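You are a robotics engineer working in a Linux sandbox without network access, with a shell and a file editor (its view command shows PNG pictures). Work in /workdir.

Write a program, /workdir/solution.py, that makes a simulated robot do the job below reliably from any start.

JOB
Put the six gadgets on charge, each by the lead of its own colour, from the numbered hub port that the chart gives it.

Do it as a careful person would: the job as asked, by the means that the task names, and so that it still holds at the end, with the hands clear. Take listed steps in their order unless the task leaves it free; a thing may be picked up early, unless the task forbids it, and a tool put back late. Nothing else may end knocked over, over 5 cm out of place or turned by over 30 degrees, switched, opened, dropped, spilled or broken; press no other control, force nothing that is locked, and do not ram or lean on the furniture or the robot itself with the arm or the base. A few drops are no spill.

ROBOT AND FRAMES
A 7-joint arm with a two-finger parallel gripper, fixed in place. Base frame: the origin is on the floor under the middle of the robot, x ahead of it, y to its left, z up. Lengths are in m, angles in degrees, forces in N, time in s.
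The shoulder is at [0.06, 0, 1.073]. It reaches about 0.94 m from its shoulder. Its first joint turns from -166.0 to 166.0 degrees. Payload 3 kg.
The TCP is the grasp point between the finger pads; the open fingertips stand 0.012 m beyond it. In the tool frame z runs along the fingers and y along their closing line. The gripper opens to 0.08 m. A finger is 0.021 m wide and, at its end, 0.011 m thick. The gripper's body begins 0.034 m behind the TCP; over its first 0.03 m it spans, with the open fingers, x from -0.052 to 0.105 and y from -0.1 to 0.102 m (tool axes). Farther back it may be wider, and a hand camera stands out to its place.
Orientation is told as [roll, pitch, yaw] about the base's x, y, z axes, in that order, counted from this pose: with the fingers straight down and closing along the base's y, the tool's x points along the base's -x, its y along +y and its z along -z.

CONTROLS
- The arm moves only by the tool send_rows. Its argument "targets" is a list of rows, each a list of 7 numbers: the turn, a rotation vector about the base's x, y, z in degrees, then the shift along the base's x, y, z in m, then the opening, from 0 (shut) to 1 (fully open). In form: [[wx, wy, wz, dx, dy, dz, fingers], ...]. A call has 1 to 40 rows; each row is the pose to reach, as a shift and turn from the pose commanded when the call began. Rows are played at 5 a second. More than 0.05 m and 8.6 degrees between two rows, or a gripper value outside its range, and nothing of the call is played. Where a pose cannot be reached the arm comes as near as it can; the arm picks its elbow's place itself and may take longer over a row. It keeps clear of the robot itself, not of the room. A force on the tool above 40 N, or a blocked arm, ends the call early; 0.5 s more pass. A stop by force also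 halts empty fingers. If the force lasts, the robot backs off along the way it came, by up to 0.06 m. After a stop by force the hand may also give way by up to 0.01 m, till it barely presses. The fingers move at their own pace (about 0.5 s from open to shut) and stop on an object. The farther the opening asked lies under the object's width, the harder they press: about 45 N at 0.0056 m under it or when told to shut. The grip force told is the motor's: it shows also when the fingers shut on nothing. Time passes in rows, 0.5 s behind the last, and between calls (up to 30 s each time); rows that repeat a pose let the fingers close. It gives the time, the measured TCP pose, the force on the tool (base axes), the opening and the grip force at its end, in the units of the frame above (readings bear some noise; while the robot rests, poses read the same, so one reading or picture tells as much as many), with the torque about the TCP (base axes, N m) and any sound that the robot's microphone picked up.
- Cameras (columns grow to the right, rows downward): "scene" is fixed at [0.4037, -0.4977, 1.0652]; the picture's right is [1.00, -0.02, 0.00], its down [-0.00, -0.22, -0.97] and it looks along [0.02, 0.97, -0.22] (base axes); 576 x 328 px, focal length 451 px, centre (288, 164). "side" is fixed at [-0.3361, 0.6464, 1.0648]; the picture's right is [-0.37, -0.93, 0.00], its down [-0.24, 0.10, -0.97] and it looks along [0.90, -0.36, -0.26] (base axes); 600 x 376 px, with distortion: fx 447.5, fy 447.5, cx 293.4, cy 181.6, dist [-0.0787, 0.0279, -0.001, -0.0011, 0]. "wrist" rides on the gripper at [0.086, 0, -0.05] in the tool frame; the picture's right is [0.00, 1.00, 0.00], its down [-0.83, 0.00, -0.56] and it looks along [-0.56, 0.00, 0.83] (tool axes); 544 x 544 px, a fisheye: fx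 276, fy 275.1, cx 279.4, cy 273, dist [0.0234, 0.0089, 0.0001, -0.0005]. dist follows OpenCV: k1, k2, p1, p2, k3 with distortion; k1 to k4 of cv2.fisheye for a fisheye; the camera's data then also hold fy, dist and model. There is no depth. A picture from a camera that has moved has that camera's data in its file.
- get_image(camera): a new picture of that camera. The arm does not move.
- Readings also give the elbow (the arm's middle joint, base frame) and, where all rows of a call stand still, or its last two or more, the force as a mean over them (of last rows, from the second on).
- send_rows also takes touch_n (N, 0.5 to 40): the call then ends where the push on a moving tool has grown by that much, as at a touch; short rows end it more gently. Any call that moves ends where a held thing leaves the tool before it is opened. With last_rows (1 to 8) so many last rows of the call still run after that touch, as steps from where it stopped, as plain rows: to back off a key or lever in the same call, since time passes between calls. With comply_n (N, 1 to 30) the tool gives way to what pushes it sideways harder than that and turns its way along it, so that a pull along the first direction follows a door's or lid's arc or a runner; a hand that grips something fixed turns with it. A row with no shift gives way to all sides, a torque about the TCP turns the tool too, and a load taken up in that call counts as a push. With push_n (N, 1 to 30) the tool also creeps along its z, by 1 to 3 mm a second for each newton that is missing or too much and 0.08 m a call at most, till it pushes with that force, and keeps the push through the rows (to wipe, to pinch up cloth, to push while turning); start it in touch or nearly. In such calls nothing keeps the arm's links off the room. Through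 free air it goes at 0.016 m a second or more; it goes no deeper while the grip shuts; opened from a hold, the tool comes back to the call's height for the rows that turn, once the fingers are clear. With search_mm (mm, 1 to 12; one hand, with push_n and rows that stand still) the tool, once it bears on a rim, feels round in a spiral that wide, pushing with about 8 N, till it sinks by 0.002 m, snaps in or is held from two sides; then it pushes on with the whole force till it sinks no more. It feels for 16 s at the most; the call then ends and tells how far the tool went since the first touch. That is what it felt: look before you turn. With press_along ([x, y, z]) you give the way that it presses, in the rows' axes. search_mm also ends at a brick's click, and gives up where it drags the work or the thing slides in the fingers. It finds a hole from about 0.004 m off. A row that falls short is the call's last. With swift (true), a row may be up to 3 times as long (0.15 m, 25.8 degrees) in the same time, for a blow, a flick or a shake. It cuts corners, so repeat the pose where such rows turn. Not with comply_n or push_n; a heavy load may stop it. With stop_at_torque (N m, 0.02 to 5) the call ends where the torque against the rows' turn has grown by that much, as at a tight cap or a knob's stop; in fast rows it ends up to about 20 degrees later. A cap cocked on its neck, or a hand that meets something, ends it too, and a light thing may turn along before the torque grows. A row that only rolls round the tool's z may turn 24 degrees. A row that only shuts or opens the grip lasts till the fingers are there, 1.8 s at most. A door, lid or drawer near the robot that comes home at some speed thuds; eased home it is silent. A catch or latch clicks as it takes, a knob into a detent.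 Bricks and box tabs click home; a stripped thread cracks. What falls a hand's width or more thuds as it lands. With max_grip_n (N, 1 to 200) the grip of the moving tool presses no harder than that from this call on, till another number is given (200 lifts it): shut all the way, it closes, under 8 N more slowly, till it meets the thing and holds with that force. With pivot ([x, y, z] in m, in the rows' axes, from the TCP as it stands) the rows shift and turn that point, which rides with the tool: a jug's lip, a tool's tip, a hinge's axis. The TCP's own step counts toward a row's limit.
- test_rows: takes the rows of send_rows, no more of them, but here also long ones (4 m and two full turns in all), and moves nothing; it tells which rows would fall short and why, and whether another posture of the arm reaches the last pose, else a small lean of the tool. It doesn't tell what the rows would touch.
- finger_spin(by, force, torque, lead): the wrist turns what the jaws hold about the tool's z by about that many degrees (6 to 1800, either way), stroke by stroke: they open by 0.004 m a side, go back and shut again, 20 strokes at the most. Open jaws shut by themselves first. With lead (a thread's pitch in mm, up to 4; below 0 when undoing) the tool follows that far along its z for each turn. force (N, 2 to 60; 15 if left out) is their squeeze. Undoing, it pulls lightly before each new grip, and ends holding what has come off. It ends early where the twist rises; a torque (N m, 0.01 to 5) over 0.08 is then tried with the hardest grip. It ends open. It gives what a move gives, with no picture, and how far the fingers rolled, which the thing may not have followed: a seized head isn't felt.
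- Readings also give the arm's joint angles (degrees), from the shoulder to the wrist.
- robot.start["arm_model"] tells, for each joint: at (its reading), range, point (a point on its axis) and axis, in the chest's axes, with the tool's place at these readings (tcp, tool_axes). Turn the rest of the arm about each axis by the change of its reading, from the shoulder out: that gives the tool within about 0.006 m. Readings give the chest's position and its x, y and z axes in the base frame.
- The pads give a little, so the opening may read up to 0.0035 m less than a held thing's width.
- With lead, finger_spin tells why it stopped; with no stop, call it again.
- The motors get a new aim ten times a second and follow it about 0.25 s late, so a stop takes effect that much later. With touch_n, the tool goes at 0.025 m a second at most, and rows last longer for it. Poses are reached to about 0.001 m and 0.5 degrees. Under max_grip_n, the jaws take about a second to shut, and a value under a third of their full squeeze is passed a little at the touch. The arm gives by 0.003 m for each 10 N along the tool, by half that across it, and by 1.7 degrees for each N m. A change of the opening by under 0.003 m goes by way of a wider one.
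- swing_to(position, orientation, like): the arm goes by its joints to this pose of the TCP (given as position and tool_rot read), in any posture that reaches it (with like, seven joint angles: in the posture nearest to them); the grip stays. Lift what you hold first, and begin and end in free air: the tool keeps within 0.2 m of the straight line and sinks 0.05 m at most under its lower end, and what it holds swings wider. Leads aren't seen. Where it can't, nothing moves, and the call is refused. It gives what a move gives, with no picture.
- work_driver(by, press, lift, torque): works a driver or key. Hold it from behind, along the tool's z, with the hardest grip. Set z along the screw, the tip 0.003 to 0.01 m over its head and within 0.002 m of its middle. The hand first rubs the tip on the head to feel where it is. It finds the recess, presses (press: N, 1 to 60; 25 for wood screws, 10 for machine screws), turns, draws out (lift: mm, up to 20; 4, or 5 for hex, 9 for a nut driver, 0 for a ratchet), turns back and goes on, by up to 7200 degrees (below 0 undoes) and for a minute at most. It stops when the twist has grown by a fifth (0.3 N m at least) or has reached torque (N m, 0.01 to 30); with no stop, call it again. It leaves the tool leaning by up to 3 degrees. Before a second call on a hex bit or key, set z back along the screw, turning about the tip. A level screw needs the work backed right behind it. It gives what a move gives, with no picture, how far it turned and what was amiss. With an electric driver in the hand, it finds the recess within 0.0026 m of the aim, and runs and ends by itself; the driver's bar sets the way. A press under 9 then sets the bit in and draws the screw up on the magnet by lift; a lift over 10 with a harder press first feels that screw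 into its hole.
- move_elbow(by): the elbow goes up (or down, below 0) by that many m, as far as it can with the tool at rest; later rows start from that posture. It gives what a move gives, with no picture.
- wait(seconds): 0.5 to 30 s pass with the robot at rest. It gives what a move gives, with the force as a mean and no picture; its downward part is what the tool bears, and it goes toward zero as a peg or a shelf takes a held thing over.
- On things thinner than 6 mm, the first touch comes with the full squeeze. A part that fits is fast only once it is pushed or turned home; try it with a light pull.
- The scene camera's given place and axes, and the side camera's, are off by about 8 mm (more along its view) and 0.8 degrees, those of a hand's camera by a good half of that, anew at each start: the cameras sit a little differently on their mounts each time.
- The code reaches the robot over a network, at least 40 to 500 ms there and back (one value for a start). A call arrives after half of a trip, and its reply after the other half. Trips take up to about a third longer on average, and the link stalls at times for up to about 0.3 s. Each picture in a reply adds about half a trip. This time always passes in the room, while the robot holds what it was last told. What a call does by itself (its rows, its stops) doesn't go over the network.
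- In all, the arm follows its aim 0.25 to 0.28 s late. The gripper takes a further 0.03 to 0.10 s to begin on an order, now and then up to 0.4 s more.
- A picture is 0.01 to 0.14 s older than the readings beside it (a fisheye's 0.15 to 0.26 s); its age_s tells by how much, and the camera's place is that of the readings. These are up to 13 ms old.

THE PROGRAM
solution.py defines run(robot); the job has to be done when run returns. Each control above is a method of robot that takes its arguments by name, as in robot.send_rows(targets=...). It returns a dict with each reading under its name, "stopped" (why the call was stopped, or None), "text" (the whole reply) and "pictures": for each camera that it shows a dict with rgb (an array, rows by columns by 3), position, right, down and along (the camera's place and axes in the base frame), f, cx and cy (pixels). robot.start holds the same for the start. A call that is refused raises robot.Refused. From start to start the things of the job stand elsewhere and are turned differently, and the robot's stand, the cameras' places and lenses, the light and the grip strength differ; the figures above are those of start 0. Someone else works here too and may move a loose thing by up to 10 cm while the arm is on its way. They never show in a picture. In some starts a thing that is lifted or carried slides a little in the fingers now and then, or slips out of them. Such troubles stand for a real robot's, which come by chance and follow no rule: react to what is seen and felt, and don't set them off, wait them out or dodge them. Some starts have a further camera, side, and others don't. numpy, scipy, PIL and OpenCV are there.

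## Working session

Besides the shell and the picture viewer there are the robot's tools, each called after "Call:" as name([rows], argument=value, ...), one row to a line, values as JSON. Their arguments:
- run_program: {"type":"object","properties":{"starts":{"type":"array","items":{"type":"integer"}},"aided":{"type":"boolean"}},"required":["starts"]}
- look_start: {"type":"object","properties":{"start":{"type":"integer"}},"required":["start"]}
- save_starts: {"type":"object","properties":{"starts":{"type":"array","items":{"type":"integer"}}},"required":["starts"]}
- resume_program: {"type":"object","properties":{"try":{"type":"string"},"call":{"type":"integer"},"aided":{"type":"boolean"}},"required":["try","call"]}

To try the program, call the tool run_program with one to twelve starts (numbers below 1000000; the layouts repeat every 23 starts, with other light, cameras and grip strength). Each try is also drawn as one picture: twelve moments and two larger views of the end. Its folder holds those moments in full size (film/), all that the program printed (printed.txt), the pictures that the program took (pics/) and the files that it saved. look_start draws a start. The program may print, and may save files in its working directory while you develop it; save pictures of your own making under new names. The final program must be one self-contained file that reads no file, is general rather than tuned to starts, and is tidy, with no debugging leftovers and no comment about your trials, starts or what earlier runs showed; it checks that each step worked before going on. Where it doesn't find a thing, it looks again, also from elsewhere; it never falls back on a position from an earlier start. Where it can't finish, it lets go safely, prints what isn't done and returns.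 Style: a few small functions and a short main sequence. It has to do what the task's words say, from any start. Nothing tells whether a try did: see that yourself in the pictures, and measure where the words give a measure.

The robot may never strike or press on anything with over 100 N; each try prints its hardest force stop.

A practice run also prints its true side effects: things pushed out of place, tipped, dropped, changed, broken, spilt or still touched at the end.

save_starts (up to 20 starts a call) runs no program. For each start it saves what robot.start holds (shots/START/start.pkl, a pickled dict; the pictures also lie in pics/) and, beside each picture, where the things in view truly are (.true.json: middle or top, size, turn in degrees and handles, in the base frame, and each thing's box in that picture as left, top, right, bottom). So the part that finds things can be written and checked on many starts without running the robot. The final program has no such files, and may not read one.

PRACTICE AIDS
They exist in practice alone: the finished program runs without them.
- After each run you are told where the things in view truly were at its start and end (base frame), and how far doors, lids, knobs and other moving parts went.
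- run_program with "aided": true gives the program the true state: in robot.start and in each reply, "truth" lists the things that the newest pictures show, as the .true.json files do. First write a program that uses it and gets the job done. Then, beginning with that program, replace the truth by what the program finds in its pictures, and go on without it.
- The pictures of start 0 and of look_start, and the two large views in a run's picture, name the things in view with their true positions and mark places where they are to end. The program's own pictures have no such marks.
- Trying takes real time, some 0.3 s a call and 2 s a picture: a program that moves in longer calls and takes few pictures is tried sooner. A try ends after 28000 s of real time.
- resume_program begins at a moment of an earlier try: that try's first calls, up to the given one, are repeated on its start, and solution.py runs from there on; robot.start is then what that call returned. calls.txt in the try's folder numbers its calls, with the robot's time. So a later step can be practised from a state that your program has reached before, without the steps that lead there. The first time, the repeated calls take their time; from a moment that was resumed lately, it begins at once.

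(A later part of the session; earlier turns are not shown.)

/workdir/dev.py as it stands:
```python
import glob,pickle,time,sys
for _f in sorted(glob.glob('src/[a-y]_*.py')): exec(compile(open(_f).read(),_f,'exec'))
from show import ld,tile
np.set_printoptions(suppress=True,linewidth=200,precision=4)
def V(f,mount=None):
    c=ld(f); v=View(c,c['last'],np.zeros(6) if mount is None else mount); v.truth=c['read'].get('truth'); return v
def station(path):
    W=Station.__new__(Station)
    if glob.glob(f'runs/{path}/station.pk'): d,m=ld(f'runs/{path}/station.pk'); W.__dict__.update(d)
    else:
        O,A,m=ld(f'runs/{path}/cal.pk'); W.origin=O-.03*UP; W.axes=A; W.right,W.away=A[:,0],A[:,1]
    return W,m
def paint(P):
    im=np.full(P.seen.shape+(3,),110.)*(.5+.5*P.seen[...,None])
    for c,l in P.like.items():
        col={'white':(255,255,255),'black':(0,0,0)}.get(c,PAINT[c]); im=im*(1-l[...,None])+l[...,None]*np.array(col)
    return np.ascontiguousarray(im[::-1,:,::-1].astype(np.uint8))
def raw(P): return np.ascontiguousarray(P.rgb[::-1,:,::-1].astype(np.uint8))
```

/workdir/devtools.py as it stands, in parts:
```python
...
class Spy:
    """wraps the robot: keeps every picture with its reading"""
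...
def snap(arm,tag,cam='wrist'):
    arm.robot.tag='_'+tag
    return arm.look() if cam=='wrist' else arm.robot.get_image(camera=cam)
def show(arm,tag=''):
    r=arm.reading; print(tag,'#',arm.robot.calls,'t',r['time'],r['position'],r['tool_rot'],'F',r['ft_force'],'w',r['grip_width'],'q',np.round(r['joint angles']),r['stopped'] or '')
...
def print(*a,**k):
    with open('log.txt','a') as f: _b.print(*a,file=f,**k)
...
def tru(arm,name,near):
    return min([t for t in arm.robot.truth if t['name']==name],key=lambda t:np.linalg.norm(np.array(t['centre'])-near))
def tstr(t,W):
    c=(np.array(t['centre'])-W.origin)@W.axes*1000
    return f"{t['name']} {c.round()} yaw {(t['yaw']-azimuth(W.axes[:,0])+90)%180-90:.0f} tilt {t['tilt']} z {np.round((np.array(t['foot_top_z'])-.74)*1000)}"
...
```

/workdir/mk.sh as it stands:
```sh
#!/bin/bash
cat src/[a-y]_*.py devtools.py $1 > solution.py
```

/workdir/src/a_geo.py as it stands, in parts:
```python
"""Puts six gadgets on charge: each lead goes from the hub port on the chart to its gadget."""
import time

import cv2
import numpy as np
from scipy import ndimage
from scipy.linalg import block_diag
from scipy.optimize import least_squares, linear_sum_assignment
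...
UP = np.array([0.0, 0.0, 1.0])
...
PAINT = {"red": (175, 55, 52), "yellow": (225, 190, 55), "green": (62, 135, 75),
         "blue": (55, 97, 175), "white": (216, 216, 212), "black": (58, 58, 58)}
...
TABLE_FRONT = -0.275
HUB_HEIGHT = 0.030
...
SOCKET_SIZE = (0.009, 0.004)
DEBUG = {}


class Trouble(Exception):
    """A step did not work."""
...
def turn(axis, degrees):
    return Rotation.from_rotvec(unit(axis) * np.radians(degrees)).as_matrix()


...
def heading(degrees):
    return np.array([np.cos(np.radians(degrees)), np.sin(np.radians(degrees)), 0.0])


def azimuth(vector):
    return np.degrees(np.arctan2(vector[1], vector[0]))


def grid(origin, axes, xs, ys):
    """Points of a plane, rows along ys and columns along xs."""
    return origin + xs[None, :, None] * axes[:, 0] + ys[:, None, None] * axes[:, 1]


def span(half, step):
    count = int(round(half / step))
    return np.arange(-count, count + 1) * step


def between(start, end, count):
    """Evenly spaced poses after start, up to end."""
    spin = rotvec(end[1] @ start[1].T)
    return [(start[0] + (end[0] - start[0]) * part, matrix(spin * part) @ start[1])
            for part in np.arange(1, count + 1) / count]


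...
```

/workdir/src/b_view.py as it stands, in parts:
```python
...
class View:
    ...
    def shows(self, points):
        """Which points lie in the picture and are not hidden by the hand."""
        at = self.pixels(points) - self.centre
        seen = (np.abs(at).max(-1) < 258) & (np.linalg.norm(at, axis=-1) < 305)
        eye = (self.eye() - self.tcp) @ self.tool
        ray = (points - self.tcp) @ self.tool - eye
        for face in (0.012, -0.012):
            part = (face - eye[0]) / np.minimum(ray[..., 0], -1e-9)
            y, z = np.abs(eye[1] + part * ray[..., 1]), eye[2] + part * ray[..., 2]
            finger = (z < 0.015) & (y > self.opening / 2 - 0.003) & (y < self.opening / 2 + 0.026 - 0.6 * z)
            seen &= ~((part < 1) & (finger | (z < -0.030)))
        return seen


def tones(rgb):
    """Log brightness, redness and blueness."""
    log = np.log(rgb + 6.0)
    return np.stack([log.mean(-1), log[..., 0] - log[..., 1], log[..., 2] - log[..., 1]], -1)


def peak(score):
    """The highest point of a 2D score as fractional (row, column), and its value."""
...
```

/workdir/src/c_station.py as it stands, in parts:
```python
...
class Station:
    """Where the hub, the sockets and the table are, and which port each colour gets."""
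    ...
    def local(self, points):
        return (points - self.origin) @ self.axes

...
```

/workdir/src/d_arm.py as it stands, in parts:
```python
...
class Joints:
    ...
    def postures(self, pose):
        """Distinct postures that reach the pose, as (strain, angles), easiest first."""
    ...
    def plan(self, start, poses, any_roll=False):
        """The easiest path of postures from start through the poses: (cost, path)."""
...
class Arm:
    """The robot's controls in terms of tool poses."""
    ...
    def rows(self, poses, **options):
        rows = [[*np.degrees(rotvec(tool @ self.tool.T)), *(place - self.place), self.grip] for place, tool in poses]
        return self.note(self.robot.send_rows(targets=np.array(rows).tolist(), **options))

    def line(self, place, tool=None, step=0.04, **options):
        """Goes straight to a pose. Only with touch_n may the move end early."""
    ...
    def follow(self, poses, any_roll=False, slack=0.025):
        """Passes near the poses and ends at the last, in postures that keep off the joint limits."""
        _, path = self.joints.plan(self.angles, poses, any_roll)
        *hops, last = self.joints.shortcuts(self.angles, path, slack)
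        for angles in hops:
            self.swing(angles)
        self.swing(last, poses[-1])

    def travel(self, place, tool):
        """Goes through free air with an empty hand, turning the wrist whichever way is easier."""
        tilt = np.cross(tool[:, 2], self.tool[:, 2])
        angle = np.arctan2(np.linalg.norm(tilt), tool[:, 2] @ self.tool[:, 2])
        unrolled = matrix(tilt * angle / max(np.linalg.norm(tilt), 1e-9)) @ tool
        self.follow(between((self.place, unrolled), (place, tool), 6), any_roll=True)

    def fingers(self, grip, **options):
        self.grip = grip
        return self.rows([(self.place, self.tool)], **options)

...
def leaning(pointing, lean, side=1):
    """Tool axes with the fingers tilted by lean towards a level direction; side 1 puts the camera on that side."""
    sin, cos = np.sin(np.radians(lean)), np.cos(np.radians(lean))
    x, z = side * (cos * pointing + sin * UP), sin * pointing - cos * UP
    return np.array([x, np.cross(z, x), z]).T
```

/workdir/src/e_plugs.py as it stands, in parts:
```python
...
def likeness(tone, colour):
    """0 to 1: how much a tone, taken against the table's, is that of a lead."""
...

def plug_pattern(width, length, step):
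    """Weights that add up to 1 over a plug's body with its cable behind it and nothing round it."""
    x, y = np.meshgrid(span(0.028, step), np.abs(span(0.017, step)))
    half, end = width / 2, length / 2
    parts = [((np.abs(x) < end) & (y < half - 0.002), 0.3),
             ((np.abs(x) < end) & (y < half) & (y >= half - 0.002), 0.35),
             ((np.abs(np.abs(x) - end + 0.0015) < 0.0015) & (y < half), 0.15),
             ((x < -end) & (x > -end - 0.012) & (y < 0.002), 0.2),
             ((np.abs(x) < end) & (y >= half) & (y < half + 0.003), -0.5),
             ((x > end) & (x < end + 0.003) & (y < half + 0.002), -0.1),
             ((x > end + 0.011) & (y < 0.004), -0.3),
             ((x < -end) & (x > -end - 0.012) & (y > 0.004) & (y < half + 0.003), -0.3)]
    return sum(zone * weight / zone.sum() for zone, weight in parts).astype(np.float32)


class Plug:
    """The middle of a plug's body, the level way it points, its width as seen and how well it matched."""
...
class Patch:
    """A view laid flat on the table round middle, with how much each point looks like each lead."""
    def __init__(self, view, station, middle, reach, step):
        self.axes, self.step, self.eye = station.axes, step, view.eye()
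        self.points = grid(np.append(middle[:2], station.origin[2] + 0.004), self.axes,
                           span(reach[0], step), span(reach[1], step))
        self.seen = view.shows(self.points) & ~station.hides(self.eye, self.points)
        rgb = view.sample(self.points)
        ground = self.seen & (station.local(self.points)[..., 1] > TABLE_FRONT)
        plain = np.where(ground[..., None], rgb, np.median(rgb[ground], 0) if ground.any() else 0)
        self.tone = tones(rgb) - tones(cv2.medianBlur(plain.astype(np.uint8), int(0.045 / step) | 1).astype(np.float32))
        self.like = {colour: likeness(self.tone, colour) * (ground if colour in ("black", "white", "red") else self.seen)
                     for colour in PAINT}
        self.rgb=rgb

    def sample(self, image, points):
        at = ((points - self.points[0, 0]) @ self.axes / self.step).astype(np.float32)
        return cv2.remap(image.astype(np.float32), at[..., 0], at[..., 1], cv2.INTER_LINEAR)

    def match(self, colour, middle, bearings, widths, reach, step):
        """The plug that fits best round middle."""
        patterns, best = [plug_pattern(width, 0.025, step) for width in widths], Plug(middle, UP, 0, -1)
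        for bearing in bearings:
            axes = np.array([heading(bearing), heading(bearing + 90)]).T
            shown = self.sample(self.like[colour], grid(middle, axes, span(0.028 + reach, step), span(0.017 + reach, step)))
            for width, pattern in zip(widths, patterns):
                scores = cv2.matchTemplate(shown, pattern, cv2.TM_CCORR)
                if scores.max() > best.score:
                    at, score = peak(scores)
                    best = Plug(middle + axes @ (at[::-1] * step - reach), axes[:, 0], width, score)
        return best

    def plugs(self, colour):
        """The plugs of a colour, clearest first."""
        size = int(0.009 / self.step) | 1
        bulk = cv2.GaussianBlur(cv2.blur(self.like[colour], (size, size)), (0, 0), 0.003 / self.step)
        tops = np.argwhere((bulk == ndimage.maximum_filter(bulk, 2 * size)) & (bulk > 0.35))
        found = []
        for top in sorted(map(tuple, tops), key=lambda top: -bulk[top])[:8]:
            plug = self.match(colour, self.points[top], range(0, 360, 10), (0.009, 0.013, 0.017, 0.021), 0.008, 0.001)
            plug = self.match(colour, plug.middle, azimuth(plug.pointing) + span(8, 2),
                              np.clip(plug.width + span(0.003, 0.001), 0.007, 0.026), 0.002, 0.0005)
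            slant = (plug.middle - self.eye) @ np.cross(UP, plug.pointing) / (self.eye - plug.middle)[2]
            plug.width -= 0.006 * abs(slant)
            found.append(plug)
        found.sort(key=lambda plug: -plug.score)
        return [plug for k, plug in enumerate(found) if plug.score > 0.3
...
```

View /workdir/v/a.png

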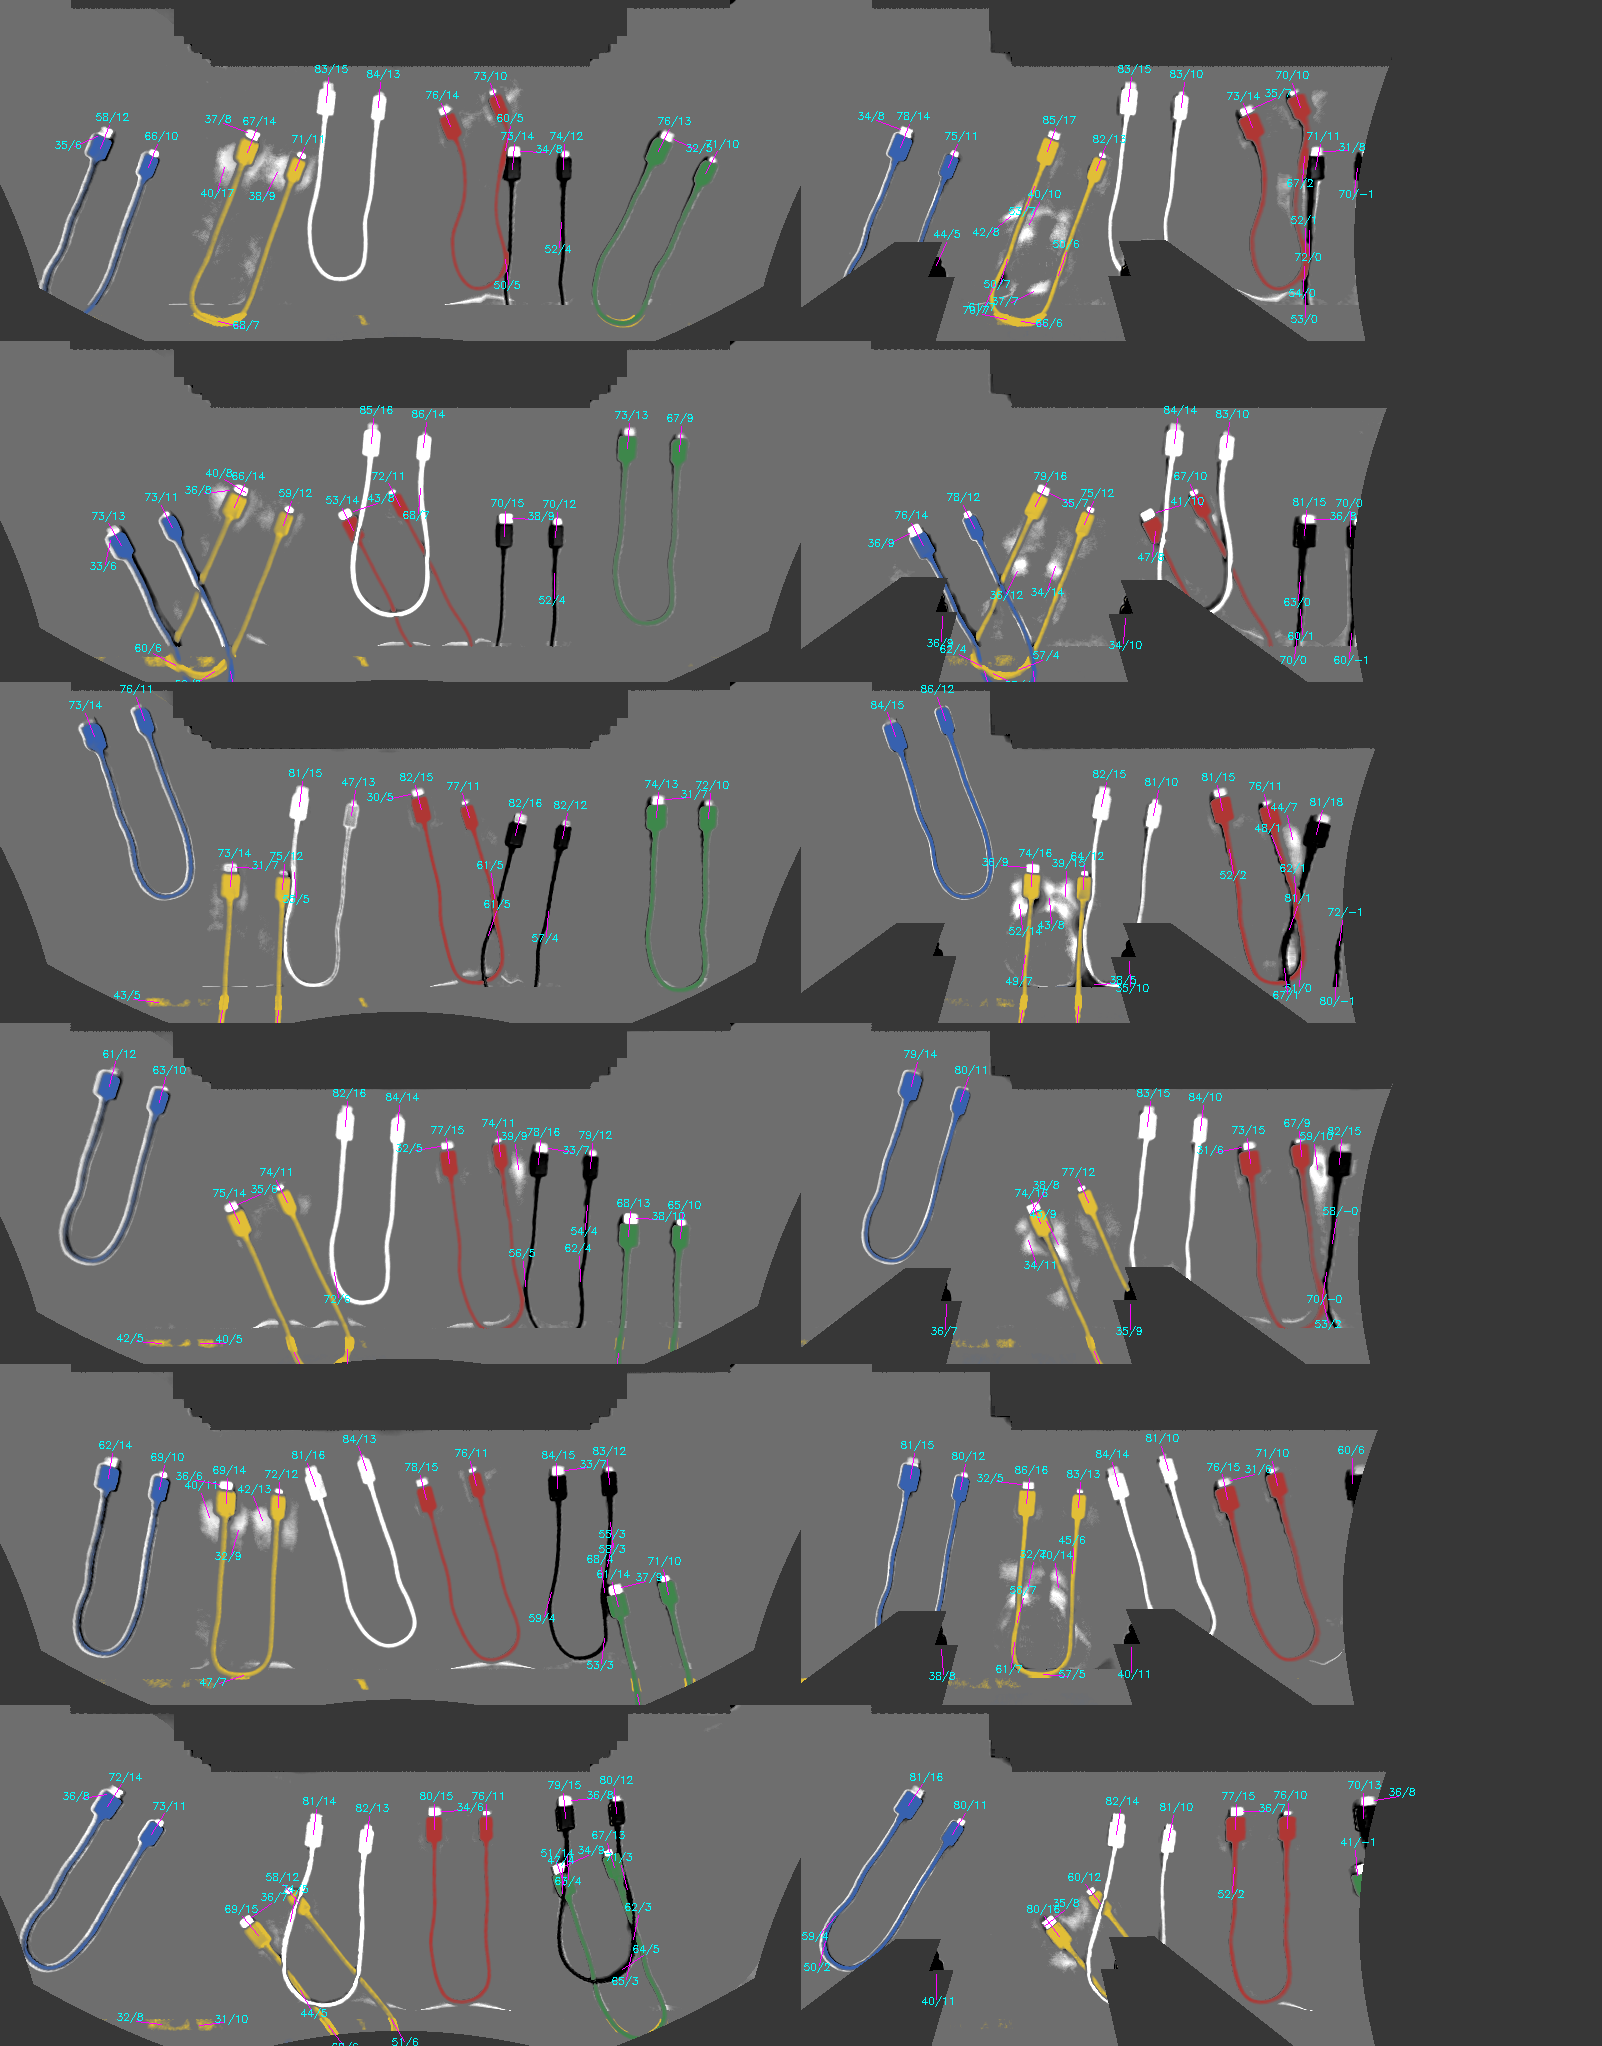

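```bash
cd /workdir && python3 - <<'EOF'
s=open('src/e_plugs.py').read()
a=s.index("        rgb = view.sample(self.points)"); b=s.index("        self.rgb=rgb")
s=s[:a]+'''        rgb = view.sample(self.points)
        tone, ground = tones(rgb), self.seen & (station.local(self.points)[..., 1] > TABLE_FRONT)
        plain = np.where(ground[..., None], tone, np.median(tone[ground], 0) if ground.any() else 0)
        scale, offset = np.float32([45, 250, 250]), np.float32([0, 128, 160])
        plain = cv2.medianBlur(np.clip(plain * scale + offset + 0.5, 0, 255).astype(np.uint8), int(0.055 / step) | 1)
        self.like = {colour: likeness(tone - (plain - offset) / scale, colour) * ground for colour in PAINT}
        for colour in ("white", "black"):
            self.like[colour] *= 1 - ndimage.maximum_filter(self.like["blue"], int(0.006 / step) | 1)
'''+s[b:]
s=s.replace('''def plug_pattern(width, length, step):
    """Weights that add up to 1 over a plug's body with its cable behind it and nothing round it."""
    x, y = np.meshgrid(span(0.028, step), np.abs(span(0.017, step)))
    half, end = width / 2, length / 2
''','''@functools.lru_cache(None)
def plug_pattern(width, step):
    """Weights that add up to 1 over a plug's body with its cable behind it and nothing round it."""
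    x, y = np.meshgrid(span(0.028, step), np.abs(span(0.017, step)))
    half, end = width / 2 + 1e-6, 0.0124
''')
a=s.index("    def match(")
s=s[:a]+'''    def match(self, colour, middle, bearings, widths, reach, step):
        """The plug that fits best round middle."""
        best, slant = Plug(middle, UP, 0, -1), (middle - self.eye) / (self.eye - middle)[2]
        for bearing in bearings:
            axes = np.array([heading(bearing), heading(bearing + 90)]).T
            shown = self.sample(self.like[colour], grid(middle, axes, span(0.028 + reach, step), span(0.017 + reach, step)))
            for width in widths:
                scores = cv2.matchTemplate(shown, plug_pattern(round(width + 0.005 * abs(slant @ axes[:, 1]), 3), step), cv2.TM_CCORR)
                if scores.max() > best.score:
                    at, score = peak(scores)
                    best = Plug(middle + axes @ (at[::-1] * step - reach), axes[:, 0], width, score)
        return best

    def plugs(self, colour):
        """The plugs of a colour, clearest first."""
        size = int(0.009 / self.step) | 1
        bulk = cv2.GaussianBlur(cv2.blur(self.like[colour], (size, size)), (0, 0), 0.003 / self.step)
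        tops = np.argwhere((bulk == ndimage.maximum_filter(bulk, 2 * size)) & (bulk > 0.35))
        found = []
        for top in sorted(map(tuple, tops), key=lambda top: -bulk[top])[:6]:
            plug = self.match(colour, self.points[top], range(0, 360, 12), (0.009, 0.013, 0.016), 0.009, 0.001)
            found.append(self.match(colour, plug.middle, azimuth(plug.pointing) + span(8, 2),
                                    np.arange(6, 19) / 1000, 0.002, 0.0005))
        found = sorted((plug for plug in found if plug.score > 0.4 and plug.width > 0.007), key=lambda plug: -plug.score)
        return [plug for k, plug in enumerate(found)
                if all(np.linalg.norm(plug.middle - other.middle) > 0.012 for other in found[:k])]
'''
open('src/e_plugs.py','w').write(s)
s=open('src/a_geo.py').read()
s=s.replace("import time\n","import functools\nimport time\n")
open('src/a_geo.py','w').write(s)
EOF
python3 t2.py
```

```text
0 1 5.2s redh 0.78 w14 e-0,-2 a-1 | redg 0.74 w10 e-0,-1 a-1 | yelh 0.75 w15 e0,-1 a2 | yelg 0.75 w11 e-0,-1 a0 | greh 0.77 w13 e1,-1 a-2 | greg 0.72 w10 e1,-1 a-2 | blug 0.67 w10 e-0,-1 a1 | bluh 0.65 w13 e0,-1 a1 | whig 0.84 w12 e2,-1 a2 | whih 0.83 w15 e1,-1 a0 | bla? 0.78 w13 | bla? 0.76 w12
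0 8 5.7s redh 0.75 w14 e-0,-2 a-1 | redg 0.71 w10 e-0,-1 a-3 | yelh 0.86 w16 e0,-1 a0 | yelg 0.84 w12 e0,-0 a0 | bluh 0.80 w14 e0,-1 a1 | blug 0.76 w10 e-0,-1 a1 | whih 0.84 w14 e2,-2 a0 | whig 0.83 w9 e2,-3 a-2 | bla? 0.75 w10 | bla? 0.43 w13
0 9 5.1s redg 0.83 w11 e1,-1 a1 | redh 0.83 w14 e1,-1 a1 | yelg 0.72 w12 e-0,-1 a2 | greh 0.83 w14 e1,-1 a0 | greg 0.80 w11 e1,-1 a-2 | whig 0.83 w10 e1,1 a4 | whih 0.78 w13 e1,1 a4 | bla? 0.84 w12 | bla? 0.82 w15 | bla? 0.44 w14
3 1 4.4s redg 0.74 w11 e0,0 a0 | redh 0.55 w15 e-0,-0 a0 | yelh 0.72 w15 e-0,-0 a2 | yelg 0.63 w12 e-1,1 a2 | greh 0.74 w13 e1,0 a-2 | greg 0.68 w9 e1,-0 a-4 | blug 0.74 w10 e0,0 a2 | bluh 0.74 w14 e1,1 a2 | whig 0.84 w13 e2,0 a1 | whih 0.83 w16 e1,1 a1 | bla? 0.73 w14 | bla? 0.72 w12
3 8 4.4s redg 0.73 w11 e-1,0 a0 | redh 0.52 w14 e-1,-1 a0 | yelh 0.82 w16 e-0,-0 a0 | yelg 0.77 w11 e-0,1 a0 | blug 0.78 w11 e-0,-0 a0 | bluh 0.77 w13 e0,0 a0 | whih 0.84 w14 e2,-1 a-1 | whig 0.83 w9 e2,-2 a-1 | whi? 0.41 w8 | bla? 0.80 w17
3 9 4.6s redg 0.78 w11 e0,1 a2 | redh 0.54 w14 e0,0 a4 | yelg 0.69 w11 e-1,-0 a4 | greh 0.84 w14 e1,1 a0 | greg 0.81 w11 e1,0 a-2 | whig 0.84 w10 e2,2 a3 | whih 0.82 w14 e1,3 a3 | bla? 0.77 w15 | bla? 0.62 w11 | bla? 0.41 w10
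6 1 4.6s redh 0.82 w14 e-1,1 a0 | redg 0.78 w11 e-0,1 a0 | yelh 0.77 w14 e-1,0 a0 | yelg 0.77 w11 e-1,1 a0 | greh 0.77 w14 e-1,1 a-2 | greg 0.74 w10 e-1,1 a-4 | bluh 0.76 w13 e1,1 a3 | blug 0.76 w10 e1,1 a1 | whih 0.80 w14 e-0,1 a1 | whig 0.52 w12 e0,1 a1 | bla? 0.84 w16 | bla? 0.83 w12
6 8 6.4s redh 0.81 w15 e-1,1 a-2 | redg 0.76 w11 e-0,1 a-2 | yelh 0.83 w15 e-1,0 a0 | yelg 0.76 w12 e-0,1 a0 | blug 0.86 w11 e1,1 a1 | bluh 0.84 w14 e1,1 a1 | whih 0.82 w14 e0,-0 a-1 | whig 0.81 w10 e1,-1 a-3 | bla? 0.81 w18
6 9 4.9s redh 0.84 w14 e-0,1 a2 | redg 0.84 w12 e1,1 a2 | yelg 0.71 w10 e-1,2 a4 | greh 0.86 w14 e-1,1 a0 | greg 0.81 w11 e-1,0 a-2 | whig 0.50 w8 e0,2 a5 | whih 0.43 w12 e-1,3 a7 | bla? 0.80 w12 | bla? 0.76 w16 | bla? 0.52 w10
20 1 5.3s redh 0.78 w14 e1,1 a-1 | redg 0.74 w10 e0,1 a-1 | yelh 0.77 w15 e1,0 a1 | yelg 0.76 w12 e0,-0 a1 | greh 0.70 w14 e0,1 a-3 | greg 0.67 w10 e-1,2 a-3 | bluh 0.64 w13 e2,2 a2 | blug 0.64 w10 e1,1 a2 | whig 0.83 w13 e2,1 a0 | whih 0.81 w16 e1,1 a0 | bla? 0.80 w15 | bla? 0.79 w11
20 8 4.4s redh 0.75 w14 e1,1 a-1 | redg 0.69 w10 e1,1 a-3 | yelh 0.82 w15 e1,0 a-1 | yelg 0.79 w12 e0,-0 a-1 | blug 0.81 w11 e1,1 a0 | bluh 0.80 w14 e2,1 a2 | whig 0.84 w10 e2,-1 a-2 | whih 0.83 w14 e2,-0 a-2 | bla? 0.81 w15
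20 9 4.6s redh 0.81 w14 e1,1 a1 | redg 0.80 w11 e1,1 a1 | yelg 0.75 w12 e1,0 a3 | greh 0.78 w14 e0,1 a-1 | greg 0.75 w11 e-1,1 a-1 | whig 0.82 w10 e2,3 a2 | whih 0.79 w13 e2,3 a4 | bla? 0.86 w15 | bla? 0.84 w12
21 1 5.1s redh 0.79 w14 e1,0 a-1 | redg 0.76 w10 e1,0 a-1 | yelh 0.76 w15 e1,0 a1 | yelg 0.76 w12 e0,1 a1 | greh 0.73 w14 e1,0 a-1 | greg 0.72 w10 e-0,1 a-3 | blug 0.70 w10 e0,0 a1 | bluh 0.67 w13 e0,1 a3 | whig 0.84 w13 e2,-0 a0 | whih 0.82 w15 e2,1 a0 | bla? 0.84 w14 | bla? 0.84 w12
21 8 4.9s redh 0.77 w15 e1,0 a-3 | redg 0.73 w11 e1,0 a-3 | yelh 0.86 w16 e1,0 a1 | yelg 0.84 w12 e1,1 a-1 | bluh 0.83 w14 e0,1 a1 | blug 0.81 w11 e1,0 a1 | whih 0.84 w14 e2,-0 a-2 | whig 0.81 w10 e2,-1 a-2 | bla? 0.41 w11
21 9 4.6s redg 0.82 w11 e2,-0 a1 | redh 0.82 w14 e2,-0 a1 | yelg 0.74 w13 e1,-1 a5 | greh 0.77 w15 e1,0 a1 | greg 0.63 w11 e1,0 a1 | whig 0.84 w10 e3,1 a4 | whih 0.82 w12 e3,2 a4 | bla? 0.88 w15 | bla? 0.87 w11 | bla? 0.43 w9
22 1 4.1s redh 0.81 w14 e0,-0 a-1 | redg 0.77 w11 e1,-0 a-1 | yelh 0.74 w15 e-0,-1 a2 | yelg 0.61 w11 e-0,-2 a2 | greg 0.76 w13 e-0,-1 a-3 | greh 0.56 w14 e-1,-1 a-1 | blug 0.74 w11 e1,-0 a1 | bluh 0.73 w14 e1,0 a1 | whig 0.82 w12 e2,-0 a2 | whih 0.81 w15 e1,-1 a2 | bla? 0.81 w15 | bla? 0.80 w11
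22 8 3.3s redh 0.79 w14 e0,-1 a-3 | redg 0.77 w11 e1,-1 a-3 | yelh 0.86 w16 e-1,-1 a0 | yelg 0.63 w12 e-1,-1 a0 | bluh 0.83 w15 e1,0 a1 | blug 0.80 w11 e1,-0 a1 | whih 0.82 w14 e1,-2 a-0 | whig 0.81 w10 e2,-2 a-2 | bla? 0.68 w12 | bla? 0.40 w10
22 9 4.4s redg 0.82 w11 e1,-0 a-1 | redh 0.82 w15 e0,-0 a-1 | yelg 0.65 w11 e-7,-2 a2 | yelh 0.63 w12 e-1,-2 a-2 | greg 0.81 w12 e0,-1 a1 | greh 0.66 w14 e-0,-2 a-1 | whig 0.77 w10 e1,2 a4 | whih 0.76 w13 e1,2 a4 | bla? 0.85 w15 | bla? 0.84 w12
```

View /workdir/v/a.png

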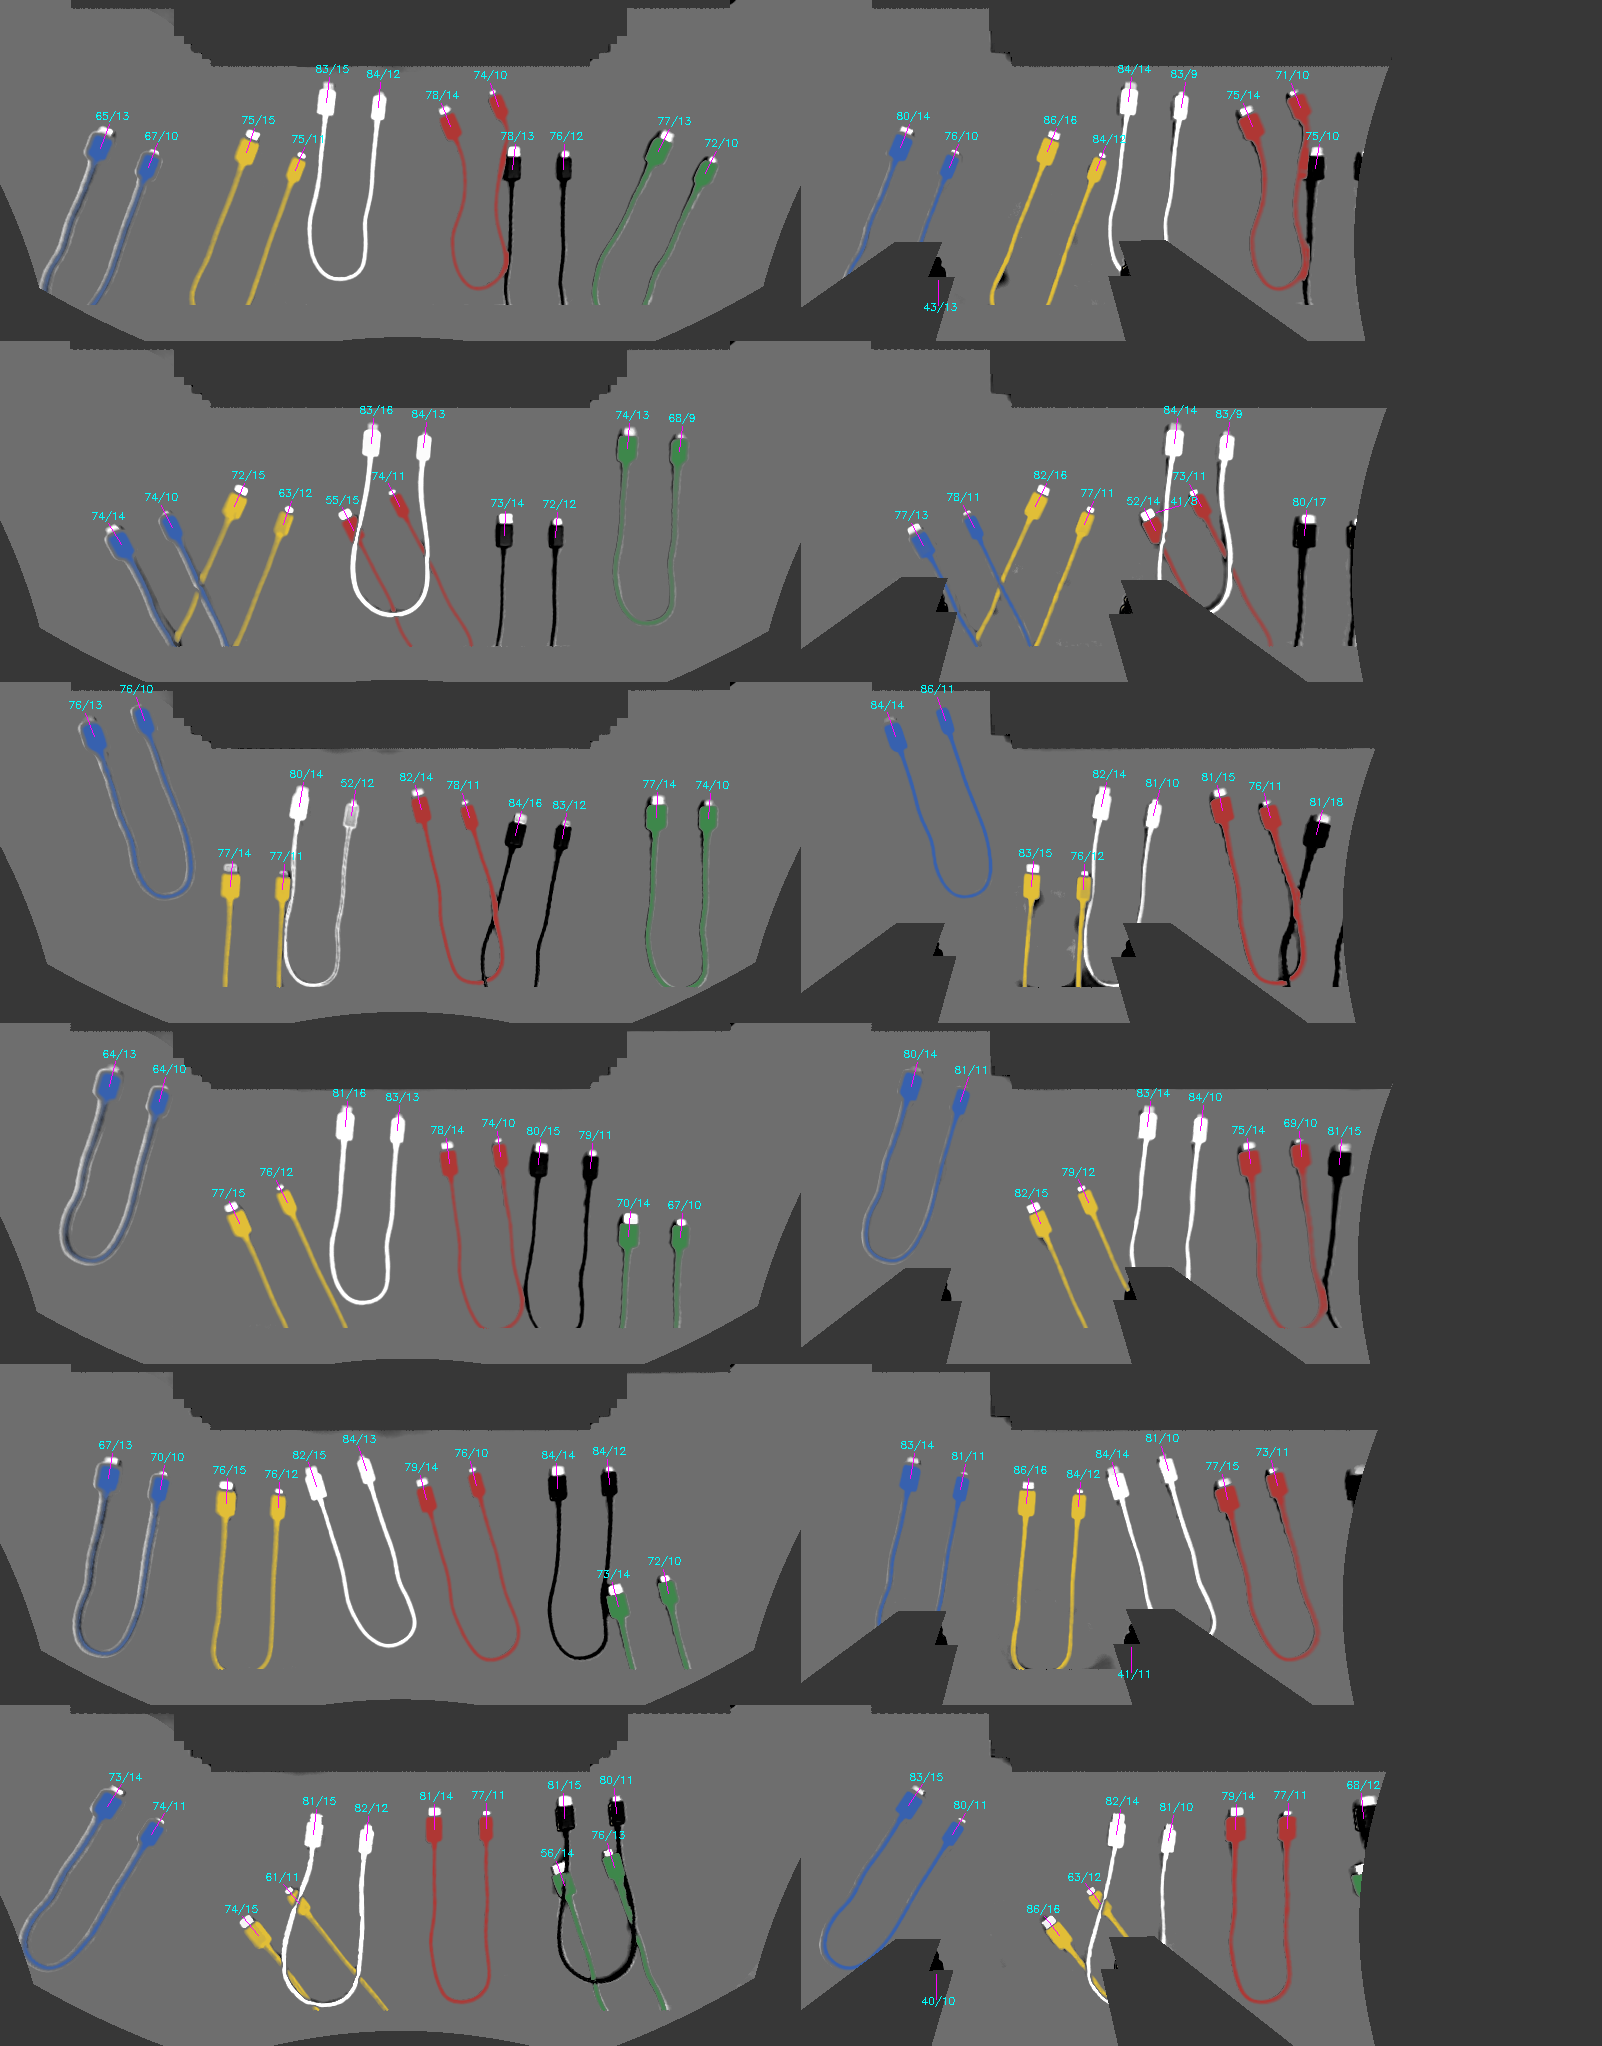

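```bash
cd /workdir && python3 - <<'EOF'
s=open('src/e_plugs.py').read()
a=s.index("            for width in widths:"); b=s.index("        return best")
s=s[:a]+'''            patterns = np.array([plug_pattern(round(width + 0.005 * abs(slant @ axes[:, 1]), 3), step) for width in widths])
            scores = np.tensordot(patterns, sliding_window_view(shown, patterns.shape[1:]), [(1, 2), (2, 3)])
            index = np.argmax(scores.max((1, 2)))
            at, score = peak(scores[index])
            if score > best.score:
                best = Plug(middle + axes @ (at[::-1] * step - reach), axes[:, 0], widths[index], score)
'''+s[b:]
open('src/e_plugs.py','w').write(s)
s=open('src/a_geo.py').read()
s=s.replace("from scipy import ndimage\n","from numpy.lib.stride_tricks import sliding_window_view\nfrom scipy import ndimage\n")
open('src/a_geo.py','w').write(s)
s=open('src/b_view.py').read()
s=s.replace("(y > self.opening / 2 - 0.003)","(y > self.opening / 2 - 0.004)").replace("finger = (z < 0.015)","finger = (z < 0.016)").replace("for face in (0.012, -0.012):","for face in (0.012, 0.004, -0.004, -0.012):")
open('src/b_view.py','w').write(s)
s=open('src/c_station.py').read()
s+='''
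    def clearance(self, place, tool):
        """The least gap between the hand and the hub, its plugs, the rack, the gadgets and the chart."""
        boxes = [(0, 0.19, -0.035, 0.017, HUB_HEIGHT), (0, 0.16, -0.008, 0.008, 0.062),
                 (0, 0.33, 0.022, 0.11, 0.03), (0, 0.26, 0.12, 1, 1)]
        boxes += [(u, 0.055, v - 0.02, v + 0.02, top + 0.03) for u, v, top in self.local(np.array([*self.sockets.values()]))]
        middle, half, front, back, top = np.array(boxes).T[..., None]
        u, v, height = self.local(place + HAND @ tool.T).T
        return np.max([np.abs(u - middle) - half, front - v, v - back, height - top], 0).min()
'''
open('src/c_station.py','w').write(s)
s=open('src/a_geo.py').read()
s=s.replace("DEBUG = {}\n",'''HAND = np.array([(x, y, z) for x, half, z in [
    (-8, 22, 12), (8, 22, 12), (-10, 35, -12), (10, 35, -12), (-17, 100, -36), (17, 100, -36), (-30, 100, -65),
    (30, 100, -65), (-53, 35, -46), (-53, 35, -82), (94, 16, -50), (109, 16, -69), (-45, 30, -120), (-45, 30, -160),
    (-50, 30, -200), (-50, 30, -240), (-50, 30, -280), (0, 50, -200)] for y in np.linspace(-half, half, 9)]) / 1000
DEBUG = {}
''')
open('src/a_geo.py','w').write(s)
EOF
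time python3 t2.py | cut -c1-150 | head -4
cat > exp.py <<'EOF'
def overview(arm,W,u=0,h=.25):
    arm.travel(W.at(u,-.10,h),leaning(W.away,0,-1))
    return Patch(snap(arm,'ov'),W,W.at(0,-.13,0),(.42,.15),.001)
def grasp_pose(arm,W,plug,lean):
    best=None
    for off in (0,6,-6,12,-12,18,-18):
      for side in ((1,) if lean else (1,-1)):
        d=turn(UP,off)@plug.pointing; R=leaning(d,lean,side)
        place=plug.middle-d*(.0051 if lean else 0); place[2]=W.origin[2]+(.0157 if lean else .012)
        Q=arm.joints.postures((place,R)); c=W.clearance(place,R)
        if Q and c>.004:
            cost=Q[0][0]+abs(off)/3+(0 if R[:,0]@W.away<0 else .3)
            if best is None or cost<best[0]: best=cost,place,R,off,c
      if best and best[0]<abs(off)/3+1.5: break
    return best
def take(arm,W,col,plug,lean,width):
    g=grasp_pose(arm,W,plug,lean)
    if not g: raise Trouble('no grasp')
    _,place,R,off,c=g
    arm.travel(place+.13*UP,R); arm.fingers(.5); arm.follow(between((arm.place,arm.tool),(place+.045*UP,R),2))
    P=Patch(snap(arm,'pre'),W,plug.middle,(.06,.06),.0005); ps=P.plugs(col)
    p=min(ps,key=lambda p:np.linalg.norm(p.middle-plug.middle)); print('  refine',(W.local(p.middle)*1000).round(),((p.middle-plug.middle)@W.axes*1000).round(1),'dir',round(azimuth(p.pointing@W.axes)-90),'w',p.width,round(p.score,2),'off',off,'clear',round(c,3))
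    _,place,R,off,c=grasp_pose(arm,W,p,lean)
    arm.grip=(width+.008+.025*np.sin(np.radians(abs(off))))/.08
    arm.line(place+.010*UP,R,step=.012); arm.line(place-.004*UP,R,step=.0012,touch_n=2); low=arm.place.copy()
    arm.line(low+.0007*UP,R); arm.fingers(0); print('  took',col,'lean',lean,'#',arm.robot.calls,'touch h',round((low[2]-.74)*1000,1),'h',round((arm.place[2]-.74)*1000,1),'w',arm.reading['grip_width'],'q',arm.angles.round())
    return arm.place[2]-W.origin[2]-.004
def insert(arm,W,hole,off,reach,name):
    R2=leaning(W.away,45,-1); goal=hole-off*W.away+(reach+.007)*UP
    arm.line(goal,R2,step=.015); snap(arm,'above'); print('  above',tstr(tru(arm,name,hole),W),(W.local(hole)*1000).round(1))
    arm.line(goal-.020*UP,R2,step=.002,touch_n=4); print('  touch',((arm.place-hole)@W.axes*1000).round(1),arm.reading.get('heard')); t0=arm.reading['time']
    r=arm.rows([(arm.place,arm.tool)]*3,push_n=13,search_mm=4,press_along=[0,0,-1]); print('  search #',arm.robot.calls,round(r['time']-t0,1),'s',((arm.place-hole)@W.axes*1000).round(1),r.get('heard'),(r['stopped'] or '')[:50],r['ft_force'],tstr(tru(arm,name,hole),W))
    return r.get('heard')
def back(arm,W):
    arm.fingers(.33); arm.line(arm.place-.05*arm.tool[:,2]+.02*UP,step=.02)
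    p=W.local(arm.place); arm.follow(between((arm.place,arm.tool),(W.at(p[0],-.12,max(.2,p[2])),arm.tool),3))
def hub_end(arm,W,col):
    v=W.away; P=overview(arm,W); ps=P.plugs(col)[:2]; plug=max(ps,key=lambda p:p.width)
    off=take(arm,W,col,plug,45,.016)
    port=W.ports[W.chart[col]]; pu=W.local(port)[0]; here=W.local(arm.place); R2=leaning(v,45,-1)
    arm.line(arm.place+.03*UP,step=.015); best=None
    for s in (1,-1):
        high=(W.at(here[0],-.17,.34),leaning(v,45)); over=W.at(pu,-.2,.34)
        poses=between((arm.place,arm.tool),high,4)+[(high[0]+(over-high[0])*f,leaning(v,45)@turn(UP,s*180*f)) for f in np.arange(1,7)/6]+[(W.at(pu,a,b),R2) for a,b in [(-.21,.29),(-.2,.24),(-.14,.19),(-.07,.14),(-.0125,.1)]]
        c=arm.joints.plan(arm.angles,poses)[0]
        if best is None or c<best[0]: best=c,poses,s
    arm.follow(best[1]); print('  roll',best[2],round(best[0]),arm.angles.round()); snap(arm,'laid','scene')
    if not insert(arm,W,port,off,.0265,'hub plug'): raise Trouble('no snap')
    back(arm,W)
def find_free(arm,W,col):
    pu=W.local(W.ports[W.chart[col]])[0]
    P=overview(arm,W,pu,.22); p=P.plugs(col)[0]; print(' free #',arm.robot.calls,(W.local(p.middle)*1000).round(),'dir',round(azimuth(p.pointing@W.axes)-90),'w',p.width,round(p.score,2),'|',tstr(tru(arm,'gadget plug',p.middle),W))
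    return p
def restage(arm,W,col,plug,a):
    port=W.ports[W.chart[col]]
    take(arm,W,col,plug,0,.015); h=arm.place[2]
    d=turn(UP,a)@-W.away; side=np.sign(arm.tool[:,0]@plug.pointing); R=leaning(d,0,side); base=port*[1,1,0]
    arm.line(arm.place+.03*UP,step=.015)
    arm.follow(between((arm.place,arm.tool),(base+.28*d+(h+.05)*UP,R),4))
    arm.line(base+.37*d+(h+.05)*UP,R,step=.003,touch_n=1.2); print('  taut at',round((arm.place-port)@d,3),arm.reading['ft_force'],bool(arm.reading['stopped'])); snap(arm,'taut','scene')
    r=.245/np.cos(np.radians(a))
    arm.line(base+r*d+(h+.015)*UP,R,step=.02); arm.line(base+r*d+(h+.002)*UP,R,step=.006); arm.fingers(.32); arm.line(arm.place+.12*UP); snap(arm,'staged','scene')
def run(robot):
    arm=Arm(Spy(robot)); W=Station(arm); v=W.away
    _pk.dump((W.__dict__,arm.mount),open('station.pk','wb')); dz=.74-W.origin[2]; print('dz',dz); W.origin[2]=.74; W.ports[:,2]+=dz
    for s in W.sockets.values(): s[2]+=dz
    col={0:'green',3:'white',6:'blue',20:'red',21:'yellow',22:'red'}[START]
    hub_end(arm,W,col)
    for a in (0,20,-20,0):
        restage(arm,W,col,find_free(arm,W,col),a)
    off=take(arm,W,col,find_free(arm,W,col),45,.015)
    if arm.reading['grip_width']<.0105: return
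    hole=W.sockets[col]; R2=leaning(v,45,-1); goal=hole-off*v+.05*UP; g=W.local(goal); h=W.local(arm.place)
    arm.line(arm.place+.03*UP,step=.015)
    mid=(W.at((h[0]+g[0])/2,-.10,g[2]+.01),leaning(v,0,-1))
    arm.follow(between((arm.place,arm.tool),mid,4)+between(mid,(goal,R2),5)); show(arm,'over'); snap(arm,'over','scene')
    if insert(arm,W,hole,off,.0245,'gadget plug'):
        back(arm,W); arm.travel(W.at(0,-.1,.25),leaning(v,30)); snap(arm,'end'); snap(arm,'end','scene')
EOF
./mk.sh exp.py
```

```text
0 1 2.8s redh 0.78 w14 e-0,-2 a-1 | redg 0.74 w10 e-0,-1 a-1 | yelh 0.75 w15 e0,-1 a2 | yelg 0.75 w11 e-0,-1 a0 | greh 0.77 w13 e1,-1 a-2 | greg 0.72 
0 8 3.3s redh 0.75 w14 e-0,-2 a-1 | redg 0.71 w10 e-0,-1 a-3 | yelh 0.86 w16 e0,-1 a0 | yelg 0.84 w12 e0,-0 a0 | bluh 0.80 w14 e0,-1 a1 | blug 0.76 w1
0 9 3.3s redg 0.83 w11 e1,-1 a1 | redh 0.83 w14 e1,-1 a1 | yelg 0.72 w12 e-0,-1 a2 | greh 0.83 w14 e1,-1 a0 | greg 0.80 w11 e1,-1 a-2 | whig 0.83 w10 
3 1 2.9s redg 0.74 w11 e0,0 a0 | redh 0.55 w15 e-0,-0 a0 | yelh 0.72 w15 e-0,-0 a2 | yelg 0.63 w12 e-1,1 a2 | greh 0.74 w13 e1,0 a-2 | greg 0.68 w9 e1
real	0m53.083s
user	0m51.717s
sys	0m0.900s
```

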